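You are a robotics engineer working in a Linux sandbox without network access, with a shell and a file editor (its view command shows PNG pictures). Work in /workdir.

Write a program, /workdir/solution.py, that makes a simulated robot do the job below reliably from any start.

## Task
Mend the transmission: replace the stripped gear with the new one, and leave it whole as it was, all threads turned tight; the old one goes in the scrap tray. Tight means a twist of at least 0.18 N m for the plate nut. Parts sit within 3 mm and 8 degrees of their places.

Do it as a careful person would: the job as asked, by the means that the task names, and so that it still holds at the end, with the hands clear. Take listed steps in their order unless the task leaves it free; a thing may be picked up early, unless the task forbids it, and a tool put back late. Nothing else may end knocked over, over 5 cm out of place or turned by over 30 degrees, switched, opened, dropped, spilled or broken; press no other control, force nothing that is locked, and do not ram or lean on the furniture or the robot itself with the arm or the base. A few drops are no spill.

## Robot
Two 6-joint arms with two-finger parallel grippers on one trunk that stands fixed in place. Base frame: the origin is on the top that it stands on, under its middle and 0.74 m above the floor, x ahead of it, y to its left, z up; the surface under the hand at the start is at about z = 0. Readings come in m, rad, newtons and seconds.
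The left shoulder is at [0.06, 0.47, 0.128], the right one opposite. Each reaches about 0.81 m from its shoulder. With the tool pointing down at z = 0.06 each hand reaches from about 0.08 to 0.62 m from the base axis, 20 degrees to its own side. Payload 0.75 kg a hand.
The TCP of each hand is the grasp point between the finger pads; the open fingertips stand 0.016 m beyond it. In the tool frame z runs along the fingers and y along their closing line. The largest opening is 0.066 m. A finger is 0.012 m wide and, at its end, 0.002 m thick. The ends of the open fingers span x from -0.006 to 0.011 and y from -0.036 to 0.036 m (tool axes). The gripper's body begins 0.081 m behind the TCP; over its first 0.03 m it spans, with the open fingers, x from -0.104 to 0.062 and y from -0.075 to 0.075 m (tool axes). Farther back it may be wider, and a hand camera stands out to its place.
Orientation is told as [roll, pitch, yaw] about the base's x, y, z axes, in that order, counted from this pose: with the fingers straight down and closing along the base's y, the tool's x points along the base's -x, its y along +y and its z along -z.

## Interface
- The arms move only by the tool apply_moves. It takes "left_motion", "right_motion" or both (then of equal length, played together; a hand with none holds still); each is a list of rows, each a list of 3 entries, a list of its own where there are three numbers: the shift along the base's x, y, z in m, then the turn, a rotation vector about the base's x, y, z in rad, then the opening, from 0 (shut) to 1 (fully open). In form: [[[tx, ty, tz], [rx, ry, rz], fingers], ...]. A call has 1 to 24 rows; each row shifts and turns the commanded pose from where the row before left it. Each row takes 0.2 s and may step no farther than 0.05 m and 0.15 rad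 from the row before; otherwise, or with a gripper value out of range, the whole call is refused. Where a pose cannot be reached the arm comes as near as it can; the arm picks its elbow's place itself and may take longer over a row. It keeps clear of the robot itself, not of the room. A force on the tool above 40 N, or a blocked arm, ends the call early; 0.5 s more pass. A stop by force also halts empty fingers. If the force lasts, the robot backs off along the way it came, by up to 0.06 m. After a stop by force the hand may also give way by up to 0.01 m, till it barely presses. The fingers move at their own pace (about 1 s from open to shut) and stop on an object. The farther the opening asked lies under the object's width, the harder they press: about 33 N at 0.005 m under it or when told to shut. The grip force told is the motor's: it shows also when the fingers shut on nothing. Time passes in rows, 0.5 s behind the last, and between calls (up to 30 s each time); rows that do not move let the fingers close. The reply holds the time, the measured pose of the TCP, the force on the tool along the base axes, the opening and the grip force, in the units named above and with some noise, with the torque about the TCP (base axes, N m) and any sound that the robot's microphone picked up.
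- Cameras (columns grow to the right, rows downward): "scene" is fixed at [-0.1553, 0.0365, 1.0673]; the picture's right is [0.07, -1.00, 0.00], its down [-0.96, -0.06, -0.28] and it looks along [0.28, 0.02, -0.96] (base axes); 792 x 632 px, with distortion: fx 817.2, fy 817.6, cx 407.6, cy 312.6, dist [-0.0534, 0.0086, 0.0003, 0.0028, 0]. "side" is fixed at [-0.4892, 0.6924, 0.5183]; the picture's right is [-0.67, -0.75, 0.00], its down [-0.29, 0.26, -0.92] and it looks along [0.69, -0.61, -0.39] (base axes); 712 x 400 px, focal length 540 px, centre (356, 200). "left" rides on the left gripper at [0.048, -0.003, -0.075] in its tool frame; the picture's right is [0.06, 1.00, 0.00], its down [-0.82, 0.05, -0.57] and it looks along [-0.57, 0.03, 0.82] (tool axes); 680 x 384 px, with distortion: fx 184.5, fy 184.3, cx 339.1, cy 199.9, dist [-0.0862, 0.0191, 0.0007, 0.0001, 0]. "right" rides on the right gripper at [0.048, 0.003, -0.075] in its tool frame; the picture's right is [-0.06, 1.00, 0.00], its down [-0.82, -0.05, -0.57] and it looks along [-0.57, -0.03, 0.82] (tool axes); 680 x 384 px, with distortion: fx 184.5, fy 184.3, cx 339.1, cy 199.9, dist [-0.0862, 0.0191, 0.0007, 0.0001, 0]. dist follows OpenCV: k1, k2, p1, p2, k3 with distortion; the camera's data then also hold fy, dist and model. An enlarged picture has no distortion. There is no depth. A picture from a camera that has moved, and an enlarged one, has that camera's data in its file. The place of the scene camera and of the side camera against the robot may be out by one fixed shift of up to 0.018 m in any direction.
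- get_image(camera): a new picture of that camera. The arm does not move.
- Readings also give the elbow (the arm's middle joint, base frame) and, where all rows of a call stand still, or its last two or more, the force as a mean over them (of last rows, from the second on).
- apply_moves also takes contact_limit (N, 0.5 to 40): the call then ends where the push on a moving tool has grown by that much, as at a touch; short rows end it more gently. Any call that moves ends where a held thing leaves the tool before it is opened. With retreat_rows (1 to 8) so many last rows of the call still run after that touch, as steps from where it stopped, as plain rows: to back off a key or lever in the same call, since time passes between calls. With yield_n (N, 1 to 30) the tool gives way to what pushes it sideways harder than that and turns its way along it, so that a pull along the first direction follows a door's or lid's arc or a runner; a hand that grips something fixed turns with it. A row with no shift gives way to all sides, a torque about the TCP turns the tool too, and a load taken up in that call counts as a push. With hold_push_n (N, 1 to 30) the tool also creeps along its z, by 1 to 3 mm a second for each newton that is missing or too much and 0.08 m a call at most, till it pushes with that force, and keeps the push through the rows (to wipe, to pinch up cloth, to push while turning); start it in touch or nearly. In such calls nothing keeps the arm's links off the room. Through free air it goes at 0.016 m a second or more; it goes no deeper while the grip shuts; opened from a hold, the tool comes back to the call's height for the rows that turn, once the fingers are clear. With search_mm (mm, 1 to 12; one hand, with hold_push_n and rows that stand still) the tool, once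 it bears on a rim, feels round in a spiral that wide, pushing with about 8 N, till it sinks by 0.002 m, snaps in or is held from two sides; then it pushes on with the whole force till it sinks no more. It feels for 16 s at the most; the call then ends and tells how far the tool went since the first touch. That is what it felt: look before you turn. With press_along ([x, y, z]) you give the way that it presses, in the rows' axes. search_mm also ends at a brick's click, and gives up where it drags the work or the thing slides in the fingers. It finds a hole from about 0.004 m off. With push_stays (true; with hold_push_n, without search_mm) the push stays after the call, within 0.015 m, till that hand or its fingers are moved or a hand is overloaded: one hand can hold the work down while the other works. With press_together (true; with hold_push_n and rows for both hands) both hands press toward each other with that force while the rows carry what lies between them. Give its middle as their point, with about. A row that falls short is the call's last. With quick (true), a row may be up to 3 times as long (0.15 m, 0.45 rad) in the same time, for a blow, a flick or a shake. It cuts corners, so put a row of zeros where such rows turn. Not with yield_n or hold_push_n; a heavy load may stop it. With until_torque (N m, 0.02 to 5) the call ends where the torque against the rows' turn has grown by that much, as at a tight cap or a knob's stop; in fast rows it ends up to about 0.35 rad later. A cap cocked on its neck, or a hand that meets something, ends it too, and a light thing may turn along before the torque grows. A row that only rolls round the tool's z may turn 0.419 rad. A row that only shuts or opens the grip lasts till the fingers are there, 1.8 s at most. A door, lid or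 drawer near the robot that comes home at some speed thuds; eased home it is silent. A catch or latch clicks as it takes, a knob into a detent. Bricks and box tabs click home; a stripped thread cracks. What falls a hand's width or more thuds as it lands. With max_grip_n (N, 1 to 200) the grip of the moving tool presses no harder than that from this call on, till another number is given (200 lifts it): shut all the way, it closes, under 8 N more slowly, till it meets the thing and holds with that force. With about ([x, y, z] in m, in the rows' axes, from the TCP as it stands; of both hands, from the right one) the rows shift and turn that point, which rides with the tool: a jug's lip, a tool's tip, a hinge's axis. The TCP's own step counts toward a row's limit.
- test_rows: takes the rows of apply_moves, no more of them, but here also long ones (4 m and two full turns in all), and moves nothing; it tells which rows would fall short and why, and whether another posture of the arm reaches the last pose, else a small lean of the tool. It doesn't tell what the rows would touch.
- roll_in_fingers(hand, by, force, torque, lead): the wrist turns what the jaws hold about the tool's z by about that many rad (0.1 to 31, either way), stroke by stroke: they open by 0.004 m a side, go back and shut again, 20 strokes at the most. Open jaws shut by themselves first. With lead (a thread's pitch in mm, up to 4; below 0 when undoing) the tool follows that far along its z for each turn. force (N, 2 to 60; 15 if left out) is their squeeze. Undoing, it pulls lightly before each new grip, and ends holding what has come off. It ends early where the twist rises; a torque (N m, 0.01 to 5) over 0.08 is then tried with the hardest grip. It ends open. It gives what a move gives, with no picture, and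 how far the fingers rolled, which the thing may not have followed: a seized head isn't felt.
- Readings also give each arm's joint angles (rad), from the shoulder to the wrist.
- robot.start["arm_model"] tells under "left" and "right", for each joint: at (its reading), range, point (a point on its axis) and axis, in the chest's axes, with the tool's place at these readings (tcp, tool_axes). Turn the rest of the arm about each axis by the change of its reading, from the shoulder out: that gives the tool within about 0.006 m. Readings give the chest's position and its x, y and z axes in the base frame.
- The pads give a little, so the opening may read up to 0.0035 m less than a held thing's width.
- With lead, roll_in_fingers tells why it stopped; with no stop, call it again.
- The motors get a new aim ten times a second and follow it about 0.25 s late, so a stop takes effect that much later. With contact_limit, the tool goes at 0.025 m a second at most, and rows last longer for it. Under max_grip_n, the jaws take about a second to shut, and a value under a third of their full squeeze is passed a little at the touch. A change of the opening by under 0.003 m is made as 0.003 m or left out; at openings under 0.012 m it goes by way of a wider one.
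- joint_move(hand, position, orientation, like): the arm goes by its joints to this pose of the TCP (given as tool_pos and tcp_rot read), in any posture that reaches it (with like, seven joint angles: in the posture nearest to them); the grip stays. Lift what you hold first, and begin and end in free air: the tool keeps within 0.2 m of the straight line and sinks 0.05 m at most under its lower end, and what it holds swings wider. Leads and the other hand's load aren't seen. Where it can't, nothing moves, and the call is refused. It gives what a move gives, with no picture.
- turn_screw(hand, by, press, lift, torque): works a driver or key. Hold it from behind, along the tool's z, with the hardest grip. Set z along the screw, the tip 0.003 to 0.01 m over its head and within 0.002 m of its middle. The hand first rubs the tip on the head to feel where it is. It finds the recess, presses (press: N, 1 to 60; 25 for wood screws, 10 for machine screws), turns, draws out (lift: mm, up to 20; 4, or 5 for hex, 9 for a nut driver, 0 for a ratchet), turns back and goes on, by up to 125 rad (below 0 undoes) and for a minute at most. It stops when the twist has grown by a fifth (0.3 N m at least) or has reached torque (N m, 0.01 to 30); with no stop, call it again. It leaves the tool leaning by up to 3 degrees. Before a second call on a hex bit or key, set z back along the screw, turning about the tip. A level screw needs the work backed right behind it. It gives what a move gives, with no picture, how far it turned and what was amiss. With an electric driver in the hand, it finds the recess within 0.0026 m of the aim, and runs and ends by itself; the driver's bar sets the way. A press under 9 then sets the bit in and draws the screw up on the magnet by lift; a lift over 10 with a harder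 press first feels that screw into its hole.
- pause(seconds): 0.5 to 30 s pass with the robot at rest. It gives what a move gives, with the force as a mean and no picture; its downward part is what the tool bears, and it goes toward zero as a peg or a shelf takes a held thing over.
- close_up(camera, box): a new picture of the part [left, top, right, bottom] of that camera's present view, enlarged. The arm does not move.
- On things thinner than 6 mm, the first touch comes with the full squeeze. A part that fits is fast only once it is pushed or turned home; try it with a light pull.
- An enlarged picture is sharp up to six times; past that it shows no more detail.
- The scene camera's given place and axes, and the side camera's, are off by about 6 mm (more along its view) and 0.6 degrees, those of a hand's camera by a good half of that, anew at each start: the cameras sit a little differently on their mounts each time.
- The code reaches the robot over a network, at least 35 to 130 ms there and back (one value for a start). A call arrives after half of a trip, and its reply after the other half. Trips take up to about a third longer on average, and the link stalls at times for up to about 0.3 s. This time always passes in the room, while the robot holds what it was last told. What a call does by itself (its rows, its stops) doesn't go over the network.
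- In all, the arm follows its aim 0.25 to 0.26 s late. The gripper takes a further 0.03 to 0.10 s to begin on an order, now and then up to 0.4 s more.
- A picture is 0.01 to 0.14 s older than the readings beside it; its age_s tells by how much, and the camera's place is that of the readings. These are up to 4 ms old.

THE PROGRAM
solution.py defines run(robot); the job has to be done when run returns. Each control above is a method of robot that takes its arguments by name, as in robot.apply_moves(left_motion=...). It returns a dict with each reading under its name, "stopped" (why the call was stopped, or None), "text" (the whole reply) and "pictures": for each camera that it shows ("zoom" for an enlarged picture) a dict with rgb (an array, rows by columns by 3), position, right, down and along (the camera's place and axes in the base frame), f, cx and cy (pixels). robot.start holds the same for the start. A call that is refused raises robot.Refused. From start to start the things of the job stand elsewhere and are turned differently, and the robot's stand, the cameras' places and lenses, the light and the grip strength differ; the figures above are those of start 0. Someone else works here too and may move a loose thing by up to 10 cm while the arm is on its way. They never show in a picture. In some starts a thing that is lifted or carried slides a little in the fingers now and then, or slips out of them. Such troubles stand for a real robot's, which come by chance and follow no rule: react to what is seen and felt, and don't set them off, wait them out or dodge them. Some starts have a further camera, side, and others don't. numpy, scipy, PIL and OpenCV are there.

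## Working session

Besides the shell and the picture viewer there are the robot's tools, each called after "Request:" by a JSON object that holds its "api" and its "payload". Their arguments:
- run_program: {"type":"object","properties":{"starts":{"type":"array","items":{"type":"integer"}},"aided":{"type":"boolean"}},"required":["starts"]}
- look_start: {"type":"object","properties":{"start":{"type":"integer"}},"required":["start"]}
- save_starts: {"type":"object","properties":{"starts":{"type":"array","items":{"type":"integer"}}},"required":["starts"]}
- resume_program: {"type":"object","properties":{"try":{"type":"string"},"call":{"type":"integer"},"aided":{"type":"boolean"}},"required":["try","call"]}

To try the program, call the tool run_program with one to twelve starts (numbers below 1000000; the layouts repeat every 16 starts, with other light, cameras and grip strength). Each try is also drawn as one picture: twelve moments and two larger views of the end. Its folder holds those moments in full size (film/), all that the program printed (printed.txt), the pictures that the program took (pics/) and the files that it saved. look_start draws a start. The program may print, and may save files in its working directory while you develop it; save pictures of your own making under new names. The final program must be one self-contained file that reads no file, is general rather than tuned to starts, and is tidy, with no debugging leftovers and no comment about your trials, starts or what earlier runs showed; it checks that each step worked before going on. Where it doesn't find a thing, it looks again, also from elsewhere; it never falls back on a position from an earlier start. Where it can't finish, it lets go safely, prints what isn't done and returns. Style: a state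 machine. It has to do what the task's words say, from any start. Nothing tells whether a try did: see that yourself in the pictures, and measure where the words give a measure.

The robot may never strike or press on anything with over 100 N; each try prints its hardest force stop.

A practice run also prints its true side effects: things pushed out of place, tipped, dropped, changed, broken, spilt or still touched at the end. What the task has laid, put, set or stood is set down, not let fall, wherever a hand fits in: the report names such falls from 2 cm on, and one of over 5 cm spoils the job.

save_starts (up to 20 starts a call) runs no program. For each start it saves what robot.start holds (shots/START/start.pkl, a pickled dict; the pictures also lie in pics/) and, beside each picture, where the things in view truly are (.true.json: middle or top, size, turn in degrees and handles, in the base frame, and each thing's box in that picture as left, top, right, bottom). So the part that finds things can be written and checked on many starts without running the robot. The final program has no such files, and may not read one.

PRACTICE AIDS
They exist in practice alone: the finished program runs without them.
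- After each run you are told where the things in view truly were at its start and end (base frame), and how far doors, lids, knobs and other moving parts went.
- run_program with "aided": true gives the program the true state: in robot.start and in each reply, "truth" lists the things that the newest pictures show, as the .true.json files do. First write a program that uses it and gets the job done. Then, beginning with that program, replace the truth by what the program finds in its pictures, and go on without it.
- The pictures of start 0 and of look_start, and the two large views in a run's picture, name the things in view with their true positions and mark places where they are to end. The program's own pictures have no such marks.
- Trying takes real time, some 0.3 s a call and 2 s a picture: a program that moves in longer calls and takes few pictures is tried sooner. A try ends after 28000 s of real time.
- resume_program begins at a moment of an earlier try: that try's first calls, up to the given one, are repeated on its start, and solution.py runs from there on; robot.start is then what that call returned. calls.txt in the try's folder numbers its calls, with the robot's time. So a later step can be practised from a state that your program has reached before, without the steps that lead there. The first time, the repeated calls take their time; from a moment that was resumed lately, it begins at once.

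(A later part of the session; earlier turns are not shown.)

Request:
{"api": "resume_program", "payload": {"try": "010_start1", "call": 516, "aided": true}}

```text
start 1: the program ran to its end; ended at 551 s after 46 calls; force stops 0; side effects: none; picture: runs/012_start1/film.png
truly, at the start (base frame, m): lower sleeve middle [0.14, 0.036, 0.077], turned -90.0 degrees; new gear middle [0.131, 0.242, 0.006], turned -10.0 degrees; brass pinion middle [0.14, 0.074, 0.094], turned -90.0 degrees; output gear middle [0.14, 0.036, 0.09], turned -90.0 degrees; bearing plate middle [0.14, 0.06, 0.112], turned -90.0 degrees; output pulley middle [0.14, 0.036, 0.126], turned -90.0 degrees; plate nut middle [0.14, 0.146, 0.127], turned -90.0 degrees; plate nut middle [0.14, -0.026, 0.127], turned -90.0 degrees; shaft keeper middle [0.14, 0.036, 0.144], turned -90.0 degrees; stripped gear middle [0.14, 0.074, 0.076], turned -90.0 degrees; scrap tray top [0.225, -0.22, 0.004], turned -90.0 degrees; leaflet middle [0.292, 0.328, 0.133], turned -90.0 degrees; scrap tray middle [0.225, -0.22, 0.013], turned -90.0 degrees; pine blank middle [0.4, -0.24, 0.01], turned 91.0 degrees; cordless driver middle [0.533, 0.187, 0.028], turned 90.0 degrees; driver chuck middle [0.45, 0.281, 0.028], turned to 0.0 degrees (shut 0.0, open 360.0)
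truly, at the end (base frame, m): lower sleeve middle [0.14, 0.036, 0.077], turned -90.0 degrees; new gear middle [0.14, 0.073, 0.076], turned 90.0 degrees; brass pinion middle [0.024, 0.218, 0.012], turned -90.0 degrees; output gear middle [-0.013, -0.141, 0.006], turned -90.0 degrees; gear spacer middle [0.047, -0.229, 0.005], turned -90.0 degrees; bearing plate middle [0.114, -0.211, 0.005], turned -90.0 degrees; output pulley middle [-0.016, -0.203, 0.009], turned -90.0 degrees; plate nut middle [0.017, 0.151, 0.01], turned -44.0 degrees; plate nut middle [0.048, -0.293, 0.01], turned -9.0 degrees; shaft keeper middle [-0.016, -0.267, 0.008], turned -90.0 degrees; stripped gear middle [0.225, -0.22, 0.01], turned -29.0 degrees; scrap tray top [0.225, -0.219, 0.004], turned -90.0 degrees; scrap tray middle [0.225, -0.219, 0.013], turned -90.0 degrees; leaflet middle [0.292, 0.328, 0.133], turned -90.0 degrees; pine blank middle [0.4, -0.24, 0.01], turned 91.0 degrees; pine blank middle [0.4, -0.35, 0.01], turned 83.0 degrees
truly, parts that move: driver chuck turns from 0 (shut) to 360 (open) degrees: 0 at the start, 0 to 0 on the way, 0 at the end
pick_up: the left arm was stopped: stopped in row 4 (left hand): the held thing left the tool; the commanded pose is now the measured one
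calls 562 real 51 s
```

```bash
cd /workdir; ls; ls src runs; tail -80 runs/012_start1/log.txt | cut -c1-260
```

```text
__pycache__
mk.sh
pics
runs
shots
solution.py
src
start0
runs:
002_start11
002_start4
003_start5
004_start0
004_start9
005_start1
006_start1
006_start2
007_start1
007_start2
008_start1
008_start2
009_start1
010_start1
011_start1
012_start1

src:
a_vision.py
b_arm.py
c_models.py
d_hand.py
dev.py
e_bench.py
exp2.py
exp3.py
exp4.py
exp5.py
exp6.py
exp_base.py
f_job.py
fit1.py
fit2.py
fit3.py
fit4.py
fit5.py
fit6.py
fit7.py
kin0.py
kin1.py
kin2.py
look.py
off.py
off2.py
old
plot.py
run12.py
run5a.py
run5b.py
run6a.py
sheet.py
show.py
vis0.py
517 r resync<body t503 [  98.8 -269.1  249.1] [-0.1 -0.3 89.4] lag [-1.7 -1.3  5.2] F [0.7, 1.5, 2.8] Mz 0.03 w 0.0659 0.2 
518 l resync<body t504 [141.   72.4 178.9] [  0.2  -0.5 -90.2] lag [-0.5  0.3 14.8] F [1.1, -5.1, 1.8] Mz -0.04 w 0.0659 0.1 
===== 518 choose 
===== 518 pick_up new gear
519 l travel<pick_up t505 [140.4 219.1 190.1] [  0.5  -1.5 -91. ] lag [-0.3  3.3  4.4] F [1.1, -4.7, 1.4] Mz 0.01 w 0.0659 0.1 
520 l travel<pick_up t507 [131.2 242.6 190.7] [  0.5   0.  179.9] lag [-1.4  1.3  3.1] F [1.6, -4.0, 1.3] Mz -0.02 w 0.0659 0.1 
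521 l pick_up t509 [131.5 241.6  71. ] [ -0.5   0.2 180. ] lag [ 0.9 -0.6 -0.6] F [0.5, -0.8, 2.9] Mz 0.01 w 0.0659 0.0 
522     sight_lying new gear True share 1.00 n 258 strain 0.4 fits 1 0.8s moved [ 0.2 -0.   1. ] [0.02 0.03 0.01] at [133.  240.9   0. ] -10.6 off [ 2.  -1.1  0. ]
523 l pick_up t510 [131.  240.7  38.2] [  0.   -0.1 179.8] lag [ 2.1 -0.5 -1. ] F [1.2, -1.3, 2.6] Mz -0.04 w 0.0659 0.0 
524     sight_lying new gear True share 0.99 n 256 strain 0.3 fits 1 0.7s moved [ 0.1  0.  -0.1] [0.07 0.02 0.03] at [132.9 240.9   0. ] -10.7 off [-0.1  0.1  0. ]
525 l pick_up t511 [134.1 240.8  23.8] [   0.1    0.1 -179.9] lag [ 1.1 -0.1 -0.8] F [-1.3, -0.9, 3.6] Mz 0.02 w 0.0659 0.0 
526 l settle<pick_up t512 [134.  240.6  17.5] [   0.1    0.1 -179.9] lag [-1.  -0.5 -0.4] F [0.6, -0.7, 3.0] Mz -0.04 w 0.0659 0.0 
527 l settle<pick_up t513 [132.1 241.9  17.4] [  -0.3   -0.3 -179.7] lag [ 1.4 -4.   4.1] F [-0.3, 1.3, -2.2] Mz -0.06 w 0.0659 0.1 
528 l settle<pick_up t514 [133.2 241.   17.4] [  -0.1   -0.1 -179.8] lag [ 1.9 -4.6  4.1] F [-0.4, -1.8, -0.5] Mz 0.0 w 0.0659 0.0 
529 l set_fingers<shut_on<pick_up t515 [133.4 241.   17.4] [  -0.1    0.  -179.8] lag [ 1.3 -4.1  4.1] F [0.9, -0.6, -0.3] Mz 0.03 w 0.0515 33.2 
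530 l pick_up t517 [133.7 240.8  43.1] [   0.3    0.1 -179.7] load [133.3 240.7  25.7] [ -0.4  -0.1 -10.6] lag [ 1.9 -6.8  8.3] F [-0.7, 0.0, -6.5] Mz 0.02 w 0.0515 33.3 
===== 530 check_grasp new gear
531     sight_held new gear True share 0.99 n 209 strain 0.1 fits 1 0.9s grasp [-0.4  0.1 17.1] [ -0.2   0.1 169.1] change [-0.1  0.1 -0.   0.1 -0.   0.3]
===== 531 fit new gear
532 l rise<travel<fit t519 [134.5 240.4 190. ] [   0.5    0.2 -179.5] load [134.2 240.2 172.9] [ -0.6  -0.3 -10.4] lag [ 0.2 -1.2  9.6] F [0.5, -1.2, -5.1] Mz 0.0 w 0.0515 32.7 
533 l travel<fit t521 [138.3  74.8 184.8] [ -0.3   0.9 -78.8] load [138.3  74.7 167.7] [ 0.3 -0.8 90.2] lag [ 0.3 -3.8  8.8] F [-1.1, 6.4, -4.2] Mz -0.02 w 0.0515 33.0 
534     sight_held new gear True share 0.98 n 201 strain 0.0 fits 1 0.1s grasp [-0.3  0.1 17.1] [ -0.2   0.1 169.1] change [0.  0.  0.  0.1 0.  0.1]
534     sight_fixed new gear True share 0.85 n 104 strain 2.2 fits 1 0.0s moved [-0.2  1.7 -1.1] [ 0.1  -0.04 -0.05]
535 l fit t522 [141.9  74.3 147.4] [  0.1   0.4 -79.8] load [142.1  74.2 130.3] [-0.2 -0.3 89.3] lag [-0.3 -1.8  3.2] F [0.2, -1.6, 1.9] Mz -0.01 w 0.0515 32.9 
536     sight_held new gear True share 0.99 n 205 strain 0.0 fits 1 0.1s grasp [-0.3  0.1 17.1] [ -0.2   0.1 169.1] change [-0. -0. -0. -0. -0. -0.]
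536     sight_fixed new gear True share 0.79 n 89 strain 0.3 fits 1 0.0s moved [ 0.1  0.  -0.1] [ 0.05  0.01 -0.01]
537 l settle<fit t523 [140.9  73.8 140. ] [ -0.3  -0.  -78.3] load [141.   73.5 122.9] [ 0.1  0.1 90.7] lag [-2.2 -2.   3.8] F [0.1, -1.4, 0.6] Mz -0.06 w 0.0515 33.2 
538 l settle<fit t524 [140.7  75.2 139.4] [ -0.2   0.4 -79. ] load [140.8  75.1 122.3] [ 0.1 -0.3 90.1] lag [-1.4 -3.9 11. ] F [-1.2, 2.8, -3.2] Mz -0.01 w 0.0515 32.8 
539 l settle<fit t525 [140.1  73.3 140.7] [ -0.2   0.  -79.1] load [140.2  73.  123.7] [-0.   0.1 90. ] lag [-1.3 -5.4 12.5] F [-1.4, 3.4, -3.4] Mz -0.02 w 0.0515 32.9 
540 l settle<fit t526 [139.7  73.9 140.9] [ -0.3   0.2 -79.1] load [139.7  73.7 123.8] [ 0.1 -0.1 90. ] lag [-0.2 -2.5 10.1] F [0.3, 2.8, -4.6] Mz 0.01 w 0.0515 32.8 
541 l slide_down<fit t527 [139.9  73.5 132.6] [ -0.3   0.3 -79.3] load [140.   73.4 115.5] [ 0.1 -0.2 89.8] lag [-0.1 -1.4  2.7] F [0.1, 0.9, 1.5] Mz 0.01 w 0.0515 33.0 
542 l slide_down<fit t528 [139.8  73.6 123.4] [ -0.4   0.1 -79.2] load [139.8  73.3 106.4] [ 0.2  0.  89.9] lag [-0.5 -1.8  3.3] F [0.2, -1.3, 2.6] Mz -0.03 w 0.0515 32.5 
543 l slide_down<fit t530 [139.7  73.7 114.5] [ -0.4   0.3 -79.4] load [139.7  73.5  97.4] [ 0.2 -0.1 89.7] lag [ 0.1 -1.7  3.2] F [-0.4, 0.7, 2.6] Mz 0.0 w 0.0515 33.0 
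544 l slide_down<fit t531 [139.8  73.5 105.9] [ -0.5   0.4 -79.1] load [139.7  73.4  88.8] [ 0.3 -0.2 90. ] lag [-0.1 -1.7  2.7] F [-0.7, 0.6, 2.2] Mz -0.02 w 0.0515 32.9 
545 l slide_down<fit t532 [139.9  73.6  96.6] [ -0.5   0.3 -79.1] load [139.8  73.4  79.6] [ 0.4 -0.2 90. ] lag [ 0.1 -1.7  3.5] F [-0.1, 0.1, 1.8] Mz 0.0 w 0.0515 32.7 
546 l slide_down<fit t534 [139.9  73.7  87.6] [ -0.5   0.3 -79. ] load [139.9  73.5  70.6] [ 0.3 -0.1 90. ] lag [-1.4 -2.1  3.1] F [1.3, -0.3, 1.9] Mz -0.02 w 0.0515 32.7 
547 l slide_down<fit t535 [139.9  73.7  87.3] [ -0.5   0.1 -79. ] load [139.9  73.5  70.3] [ 0.3  0.1 90. ] lag [-1.3 -2.2 -1.1] F [0.8, 0.6, 13.1] Mz -0.02 w 0.0515 32.7 
===== 547 press_home new gear
548 l set_fingers<let_go<press_home t536 [139.6  73.7  87.7] [ -0.6  -0.  -79.1] load [139.5  73.4  70.6] [ 0.4  0.2 90. ] lag [ 0.3 -4.4  9.8] F [-0.6, 1.7, -2.2] Mz -0.02 w 0.0646 0.0 
===== 548 check_seat new gear
549 l check_seat t538 [139.7  73.  114.2] [ -0.7  -0.3 -78.9] lag [-0.1 -4.8 15.5] F [-0.1, 0.7, -3.7] Mz 0.04 w 0.0646 0.0 
550     sight_fixed  True share 0.95 n 167 strain 1.1 fits 1 0.0s moved [ 0.1 -0.1 -0.3] [ 0.04  0.04 -0.  ]
551     foot_on_rig new gear True share 0.98 n 190 strain 0.5 fits 1 0.7s proud -0.2 [-0.1 -0.  90. ]
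===== 551 choose new gear
===== 551 pick_up pinion
552 l rise<travel<pick_up t539 [140.2  73.2 189.2] [  0.   -0.4 -78.9] lag [-1.9 -2.2 16.9] F [0.7, -0.8, -2.7] Mz 0.0 w 0.0445 0.1 
553 l travel<pick_up t540 [139.7 217.6 197.4] [ -0.2  -0.5 -89.6] lag [-0.8  3.1  1.9] F [1.7, -5.2, 1.0] Mz 0.04 w 0.0445 0.0 
554 l travel<pick_up t542 [ 31.  219.1 187.6] [  0.2   0.4 -90.2] lag [-1.9 -4.7  5.1] F [0.6, 4.7, -1.2] Mz -0.02 w 0.0445 0.0 
555 l pick_up t544 [ 28.9 217.5  81.5] [ -0.1  -0.2 -90.5] lag [-0.5 -1.  -0.8] F [0.1, -0.1, 2.5] Mz 0.0 w 0.0445 0.0 
556     sight_lying pinion True share 1.00 n 126 strain 0.8 fits 1 0.7s moved [-0.2 -0.2  1.4] [ 0.02 -0.14  0.01] at [ 29.6 219.6   0. ] -29.9 off [-0.4  1.6  0. ]
557 l pick_up t545 [ 29.4 220.1  44.4] [ -0.    0.1 -90.2] lag [-0.3 -1.6  0. ] F [-0.4, -1.6, 3.7] Mz -0.02 w 0.0445 0.1 
558     sight_lying pinion True share 1.00 n 126 strain 0.1 fits 1 0.7s moved [-0.   0.1  0.1] [-0.    0.02  0.  ] at [ 29.6 219.8   0. ] -29.8 off [0.  0.3 0. ]
559 l pick_up t546 [ 30.2 219.4  30.5] [  0.2   0.1 -90.2] lag [-1.1 -0.8  0.4] F [-0.3, -0.5, 3.9] Mz 0.01 w 0.0445 0.1 
560 l settle<pick_up t547 [ 29.3 219.3  25. ] [ -0.   -0.1 -90.3] lag [-1.1 -0.6  0.3] F [0.0, -1.0, 2.9] Mz -0.03 w 0.0445 0.0 
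561 l set_fingers<shut_on<pick_up t549 [ 28.8 219.6  24.7] [ -0.2  -0.1 -90.5] lag [-1.  -4.5  4.7] F [0.0, -0.1, 0.5] Mz -0.05 w 0.0285 32.8 
562 l pick_up t551 [ 28.7 218.6  50.1] [ -0.3  -0.6 -90.8] load [ 28.6 218.6  25.4] [ -0.5  -0.3 -30.1] lag [-1.8 -5.8  8.6] F [-0.2, -0.5, -0.7] Mz 0.02 w 0.0 26.1 ['stopped in row 4 (left hand): the held thing left the tool; the commanded pose is now the mea
!!!!! 562 pick_up the left arm was stopped: stopped in row 4 (left hand): the held thing left the tool; the commanded pose is now the measured one
===== 562 recover pinion
```

```bash
cd /workdir; cat src/f_job.py
```

```text
# --------------------------------------------------------------------------- the job

DISMANTLING = ("left nut", "right nut", "keeper", "pulley", "plate", "spacer", "output gear", "pinion", "old gear")
ASSEMBLY = ("new gear", "pinion", "output gear", "spacer", "plate", "left nut", "right nut", "pulley", "keeper")
CARRY = 0.19             # the height of the grasp point at which fingers and load clear the transmission
PITCH, THREAD = 0.001, 0.0064
TIGHT = 0.3              # N m as read: the twist that is asked for, the wrist's friction and a margin
PATIENCE = 14            # troubles before the job is given up
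DITHER = [(0, 0, 0), (0, 0, 0), (1, 0, 0), (-1, 0, 0), (0, 1, 0), (0, -1, 0), (0, 0, 4), (0, 0, -4)]


class Job:
    """The state machine. Each state is a method that returns the next one."""

    def __init__(self, robot):
        self.robot = robot
        self.hands = {side: Hand(robot, side) for side in ("left", "right")}
        self.bench = Bench(self.hands.values())
        self.hand, self.part, self.troubles = self.hands["left"], None, 0

    def run(self, state):
        while state:
            try:
                state = state()
            except (Trouble, self.robot.Refused) as trouble:
                print(f"{state.__name__}: {trouble}")
                self.troubles += 1
                state = self.recover if self.troubles <= PATIENCE else self.give_up if state != self.give_up else None

    # ----- getting about

    def aloft(self, xy, facing):
        """The pose at carrying height, leaning outward where the arm would be stretched."""
        away = np.r_[xy[:2] - self.hand.points[0, :2], 0]
        for lean in np.arange(0, 11, 2) * DEG:
            pose = tool([*xy[:2], CARRY], facing)
            pose[:3, :3] = rot(lean * np.cross(away, EZ) / np.linalg.norm(away)) @ pose[:3, :3]
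            if self.hand.reaches(pose):
                break
        return pose

    def rise(self):
        pose = self.hand.pose
        if pose[2, 3] < CARRY - 0.012:
            self.hand.move(self.aloft(pose[:3, 3], heading(pose)), 0.02)

    def travel(self, goal):
        """Goes to the carrying height over a pose, by a way that keeps off the trunk."""
        hand, there = self.hand, goal[:3, 3]
        self.rise()
        hub = np.array([0.14, hand.outward * 0.22])
        if np.hypot(*(there - hand.pose[:3, 3])[:2]) > 0.06 and np.hypot(*(hand.pose[:2, 3] - hub)) > 0.03:
            hand.move(self.aloft(hub, hand.facing))
        hand.move(goal if there[2] > CARRY else self.aloft(there, heading(goal)))

    def stand_by(self):
        self.travel(tool([0.12, self.hand.outward * 0.3, 0.24], self.hand.facing))

    def use(self, side):
        if self.hand.side != side:
            self.stand_by()
            self.hand = self.hands[side]

    # ----- looking

    def look(self):
        """Corrects the arm's pose, and the grasp, by a picture of the transmission."""
        hand, bench = self.hand, self.bench
        corners = np.vstack([oblong(-0.04, 0.04, -0.105, 0.105, 0.066), oblong(-0.022, 0.022, -0.1, 0.1, 0.13)])
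        view = hand.picture(apply(bench.rig.pose, corners), 12)
        view.held = bool(hand.part) and hand.sight_held(view)
        view.rig = hand.sight_fixed(hand.mask_load(view), rig_model(bench.fitted), bench.rig.pose) is not None
        return view

    def foot_on_rig(self, part):
        """How high the part's foot is on its shaft or stud; None if it is not there."""
        hand, bench = self.hand, self.bench
        others = [other for other in bench.fitted if other is not part]
        view = hand.picture(apply(bench.seat(part), part.hull(0.012)))
        best = None
        for foot in np.arange(part.foot, part.clear + 0.001, 0.004):
            def outside(eye):
                edges = part.edges(eye)
                on_rig = inv(bench.rig.pose) @ seat
                edges = moved(on_rig, edges[np.hypot(*edges[:, :2].T) > 0.009])
                return moved(inv(on_rig), unhidden_on_rig(edges, apply(on_rig, eye), others))
            seat = bench.seat(part, foot)
            seat = upright(seat[:3, 3], yaw_of(polish(view, outside, seat, 0.002, 15 * DEG * bool(part.swing))))
            fit = Fit(view, outside, inv(view.pose) @ seat, spread([0.7, 0.7, 3], [0.4, 0.4, 2.5]),
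                      reaches=(9, 6, 4, 3, 2, 2))
            if fit.share > 0.6 and fit.count > 15 and (best is None or fit.merit > best.merit):
                best = fit
                if fit.share > 0.75:
                    break
        return best and (view.pose @ best.pose)[2, 3]

    def search(self, thing):
        """Looks for a thing all over this hand's side of the bench; tells whether it is there."""
        hand, bench = self.hand, self.bench
        known = [part.pose[:3, 3] for part in bench.parts.values() if part.place in ("table", "tray")]
        for x, y in ((0.08, 0.25), (0.15, 0.1), (0.2, 0.25), (0.22, 0.0)):
            centre = np.array([x, hand.outward * y, 0])
            self.travel(tool(centre + 0.23 * EZ, hand.facing))
            view = hand.mask_load(hand.picture(centre + oblong(-0.2, 0.2, -0.13, 0.13, 0)))
            bench.note_bare(view)
            turns = thing.turns(0 if thing.pose is None else yaw_of(thing.pose))
            guesses = sweep(view, thing.face, centre, 0.17, max(0.001, thing.half[0] / 20), turns, 8)
            guesses = [pose for pose in guesses if all(np.linalg.norm(pose[:3, 3] - p) > 0.015 for p in known)]
            for guess in guesses[:4]:
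                if view.shows(view.pixel(guess[:3, 3])):
                    found = hand.sight_lying(thing, guess, 0.008)
                    if found is not None:
                        thing.pose = found
                        return True
        return False

    # ----- states: the survey

    def wake(self):
        for hand in self.hands.values():
            hand.resync()
            hand.move(tool([0.12, hand.outward * 0.3, 0.26], hand.facing))
            hand.calibrated = hand.calibrate_camera()
        return self.find_rig

    def find_rig(self):
        self.use("left")
        hand, rig = self.hand, self.bench.rig
        for x, y in ((0.15, 0.1), (0.2, 0.2), (0.22, 0.0)):
            hand.move(tool([x, y, 0.25], hand.facing))
            view = hand.picture(oblong(x - 0.2, x + 0.2, y - 0.15, y + 0.1, PLATE_TOP))
            for guess in sweep(view, rig.face, np.array([x, y, 0]), 0.13, 0.002, rig.turns(0), 3):
                fit = search_fit(view, rig.edges, inv(view.pose) @ guess, spread([3, 3, 3], [4, 4, 8]), 0.72, 6)
                found = hand.sight_fixed(view, rig.edges, guess, spread([0, 0, 10], [50, 50, 0]), 0, guess=fit.pose)
                if found is not None:
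                    rig.pose = upright([*found[:2, 3], 0], yaw_of(found))
                    return self.calibrate
        raise Trouble("the transmission is not to be seen")

    def calibrate(self):
        """Each arm looks at the transmission from several sides to learn its own errors."""
        rig = self.bench.rig
        for side, hand in self.hands.items():
            self.use(side)
            seen = 0
            for x, y, z, turn in ((0, 0.09, 0.23, 0), (0.025, 0.07, 0.21, 60), (0, 0.08, 0.2, -25), (0, 0.04, 0.19, 0)):
                hand.move(tool(apply(rig.pose, [x, hand.outward * y, z]), hand.facing + hand.outward * turn * DEG))
                hand.calibrated = hand.calibrated or hand.calibrate_camera()
                seen += self.look().rig
            if seen < 3:
                raise Trouble(f"the {side} camera does not make out the transmission")
            if side == "left":
                anchor = inv(upright([*hand.base[:2, 3], 0], yaw_of(hand.base)))
                rig.pose, hand.base = anchor @ rig.pose, anchor @ hand.base
        return self.take_stock

    def take_stock(self):
        """Finds the tray and the new gear, and a place for each part that has to come off."""
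        bench = self.bench
        old, new = bench.parts["old gear"], bench.parts["new gear"]
        for thing, part, sides in ((bench.tray, old, ("right", "left")), (new, new, ("left", "right"))):
            for side in sides:
                self.use(side)
                if self.search(thing):
                    part.side, part.heading = side, (-90 if side == "left" else -60) * DEG
                    break
            else:
                raise Trouble(f"the {thing.name} is not to be seen")
        new.place = "table"
        for part in sorted(bench.fitted, key=lambda part: -part.radius - part.half[1]):
            if part is not old:
                part.spot = bench.spot_on_table(self.hands[part.side], part)
        return self.choose

    # ----- states: what comes next

    @property
    def mending(self):
        return self.bench.parts["old gear"].place == "tray"

    def left_to_do(self):
        parts = self.bench.parts
        off = [parts[name] for name in DISMANTLING if parts[name].place != ("tray" if name == "old gear" else "table")]
        on = [parts[name] for name in ASSEMBLY if not (parts[name].place == "rig" and parts[name].home)]
        return on if self.mending else off

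    def choose(self):
        if not self.left_to_do():
            return self.inspect
        part = self.part = self.left_to_do()[0]
        self.use(part.side)
        return {"lost": self.find, "table": self.pick_up, "rig": self.grip_on_rig}[part.place]

    def deliver(self):
        return self.scrap if self.part.name == "old gear" else self.fit if self.mending else self.park

    def find(self):
        """Looks for a part that is not where it was: on its shaft, then on the bench."""
        part, bench = self.part, self.bench
        self.hand.opening = FULL_OPENING
        self.travel(tool(bench.seat(part)[:3, 3], bench.heading(part)))
        self.look()
        if self.foot_on_rig(part):
            part.place, part.home = "rig", False
        elif self.search(part):
            part.place = "table"
        else:
            raise Trouble(f"the {part.name} is not to be seen")
        return self.choose

    # ----- states: taking a part

    def shut_on(self, part, pose):
        hand = self.hand
        hand.set_fingers(0)
        if not hand.grips(part):
            part.place = "lost"
            raise Trouble(f"the fingers read {hand['width']:.4f} m on the {part.name}")
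        hand.part, hand.grasp, part.place = part, inv(hand.pose) @ pose, "hand"
        hand.grasp[1, 3] = 0

    def grip_on_rig(self):
        hand, part, bench = self.hand, self.part, self.bench
        facing = yaw_of(bench.rig.pose) + (part.swing[self.mending] if part.swing else part.heading)
        hand.opening = wide_enough(part)
        self.travel(tool(bench.seat(part)[:3, 3], facing))
        self.look()
        seat = bench.seat(part)
        if not part.home:
            seat = bench.seat(part, self.foot_on_rig(part))
        hand.move(grip_pose(part, seat, facing, 0.014), 0.01)
        self.look()
        hand.move(grip_pose(part, seat, facing, 0.005), 0.004)
        hand.settle(grip_pose(part, seat, facing))
        self.shut_on(part, seat)
        part.home = False
        if part.swing:
            return self.tighten if self.mending else self.unscrew
        return self.lift_off

    def next_stroke(self, facing, foot):
        """Lets go of the nut, turns the hand back and takes it again."""
        hand, part = self.hand, self.part
        seat = self.bench.seat(part, foot)
        grip = grip_pose(part, seat, yaw_of(self.bench.rig.pose) + facing)
        self.let_go("rig")
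        hand.move(grip)
        hand.settle(grip, 0.001, 0.002, 2 * DEG)
        self.shut_on(part, seat)

    def unscrew(self):
        hand, part = self.hand, self.part
        stroke = part.swing[1] - part.swing[0]
        for _ in range(16):
            foot = hand.load[2, 3] + PITCH * stroke / (2 * np.pi)
            if not hand.twist(stroke, -4):
                raise Trouble(f"the {part.name} does not turn")
            if foot > part.foot + 0.7 * THREAD:
                before = hand.pose
                hand.move(shifted(before, 0.005 * EZ), 0.003, free=False)
                if hand.pose[2, 3] - before[2, 3] > 0.003:
                    return self.lift_off
            self.next_stroke(part.swing[0], min(foot, part.foot + THREAD))
        raise Trouble(f"the {part.name} does not come off")

    def lift_off(self):
        """Draws the part straight up until it is clear of its shaft or stud."""
        hand, part = self.hand, self.part
        start, pull = hand.pose, 0
        top = start[2, 3] + part.clear + 0.007 - hand.load[2, 3]
        while hand.pose[2, 3] < top - 0.003:
            before = hand.pose[2, 3]
            hand.move(shifted(start, (min(before + 0.011, top + 0.002) - start[2, 3]) * EZ), 0.004, False, -pull)
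            pull = pull + 4 if hand.pose[2, 3] < before + 0.002 else 0
            if pull > 20:
                raise Trouble(f"the {part.name} is stuck")
        return self.check_grasp

    def pick_up(self):
        hand, part = self.hand, self.part
        hand.opening = wide_enough(part)
        facing = self.bench.grip_heading(hand, part)
        self.travel(grip_pose(part, part.pose, facing))
        for above, half in ((0.055, 0.025), (0.02, 0.008)):
            hand.move(grip_pose(part, part.pose, facing, above), 0.02)
            was, found = part.pose, hand.sight_lying(part, part.pose, half)
            if found is None:
                part.place = "lost"
                raise Trouble(f"the {part.name} is not where it lay")
            part.pose = found
            if np.linalg.norm((found - was)[:3, 3]) > 0.012:
                return self.pick_up
            if part.name == "plate":
                facing = self.bench.grip_heading(hand, part)
        hand.move(grip_pose(part, part.pose, facing, 0.006), 0.004)
        hand.settle(grip_pose(part, part.pose, facing), 0.001, 0.0012, tries=4)
        if hand.miss(grip_pose(part, part.pose, facing))[1] > 0.004:
            raise Trouble(f"something is in the way of the hand at the {part.name}")
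        self.shut_on(part, part.pose)
        hand.move(shifted(hand.pose, 0.025 * EZ), 0.007, free=False)
        return self.check_grasp

    def check_grasp(self):
        if not self.hand.grips(self.part):
            raise Trouble(f"the {self.part.name} slipped out")
        self.hand.sight_held()
        return self.deliver()

    # ----- states: laying a part down

    def let_go(self, place):
        hand, part = self.hand, self.part
        hand.set_fingers(min(hand["width"] + 0.013, FULL_OPENING))
        hand.part, part.place = None, place

    def set_down(self, pose, facing, place):
        hand, part = self.hand, self.part

        def goal(above):
            return hand.aim(shifted(pose, above * EZ), facing)
        hand.move(goal(0.035), 0.025)
        hand.sight_held()
        hand.move(goal(0.011), 0.008)
        hand.settle(goal(0.007), 0.002, 0.002, 1.5 * DEG, 2)
        for above in (0.001, -0.002, -0.005):
            if hand.pushed < TOUCH:
                hand.move(goal(above), 0.002, free=False)
        if abs(hand.load[2, 3] - pose[2, 3]) > 0.007:
            self.bench.blocked.append(part.prism(pose))
            raise Trouble(f"the place for the {part.name} is not free")
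        part.pose = upright([*hand.load[:2, 3], pose[2, 3]], yaw_of(hand.load))
        self.let_go(place)
        hand.move(shifted(hand.pose, 0.05 * EZ), 0.012)
        found = hand.sight_lying(part, part.pose, 0.012)
        if found is None:
            part.place = "lost"
            raise Trouble(f"the {part.name} does not lie where it was put")
        part.pose = found

    def park(self):
        hand, part = self.hand, self.part
        part.spot = part.spot or self.bench.spot_on_table(hand, part)
        self.travel(hand.aim(*part.spot))
        self.set_down(*part.spot, "table")
        return self.choose

    def scrap(self):
        hand, part, bench = self.hand, self.part, self.bench
        pose, facing = bench.spot_in_tray(hand, part)
        self.travel(hand.aim(pose, facing))
        for above in (0.15, 0.07):
            hand.move(hand.aim(shifted(pose, above * EZ), facing), 0.025)
            was, found = bench.tray.pose, hand.sight_lying(bench.tray, bench.tray.pose, 0.02)
            if found is not None:
                bench.tray.pose = found
            elif not self.search(bench.tray):
                raise Trouble("the scrap tray is not to be seen")
            if found is None or np.linalg.norm((found - was)[:3, 3]) > 0.015:
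                return self.scrap
            pose = found @ inv(was) @ pose
        self.set_down(pose, facing, "tray")
        return self.choose

    # ----- states: putting a part on

    def slide_down(self, goal, bottom):
        """Lowers the held part along its shaft, jiggling it where it catches; tells whether it gets down."""
        hand = self.hand
        for _ in range(14):
            step = max(hand.load[2, 3] - 0.009, bottom - 0.004)
            hand.move(goal(step), 0.003, free=False)
            foot = hand.load[2, 3]
            if foot < bottom + 0.0015 and (hand.pushed > TOUCH or step < bottom - 0.003):
                return True
            if hand.pushed > TOUCH and foot > step + 0.0035:
                hand.jiggle()
                if hand.load[2, 3] > foot - 0.002:
                    return hand.load[2, 3] < bottom + 0.002
        return False

    def fit(self):
        hand, part, bench = self.hand, self.part, self.bench
        facing = yaw_of(bench.rig.pose) + (part.swing[1] if part.swing else part.heading)
        bottom = part.foot + THREAD * bool(part.swing)
        offset = np.zeros(6)

        def goal(foot):
            return hand.aim(nudge(bench.seat(part, foot), offset), facing, part.keyed)
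        self.travel(goal(part.foot))
        self.look()
        hand.move(goal(part.clear + 0.011), 0.01)
        for x, y, turn in DITHER:
            view = self.look()
            tilt = np.arccos(-hand.grasp[2, 2])
            if not view.held or tilt > 7 * DEG or hand.grasp[2, 3] > TIP + part.height - 0.003:
                raise Trouble(f"the {part.name} sits badly in the fingers")
            offset = np.array([0, 0, turn * DEG * 0.007 / max(part.half[1] / 3, 0.007), x * MM, y * MM, 0])
            if part.entry < hand.load[2, 3] - 0.012:
                hand.settle(goal(part.clear + 0.005), 0.0015, 0.003, 1.5 * DEG, 3)
                hand.move(goal(part.entry + 0.007), 0.003)
                self.look()
            hand.settle(goal(part.entry + 0.0035), 0.0005, 0.0015, 0.5 * DEG)
            if self.slide_down(goal, bottom):
                return self.tighten if part.swing else self.press_home
            hand.move(goal(max(hand.load[2, 3], part.entry) + 0.008), 0.004, free=False)
        raise Trouble(f"the {part.name} does not go on")

    def press_home(self):
        self.let_go("rig")
        return self.check_seat

    def tighten(self):
        raise NotImplementedError

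    def check_seat(self):
        hand, part = self.hand, self.part
        hand.move(shifted(hand.pose, (part.height + 0.012) * EZ), 0.01)
        self.look()
        foot = self.foot_on_rig(part)
        if not foot:
            part.place = "lost"
            raise Trouble(f"the {part.name} is not on its seat")
        if foot > part.foot + 0.002:
            raise Trouble(f"the {part.name} stands {1000 * (foot - part.foot):.1f} mm proud")
        part.home = True
        return self.choose

    # ----- states: the end

    def inspect(self):
        self.stand_by()
        print("The transmission is mended and the stripped gear lies in the scrap tray.")

    def recover(self):
        raise NotImplementedError

    def give_up(self):
        pass


def run(robot):
    job = Job(robot)
    job.run(job.wake)
```

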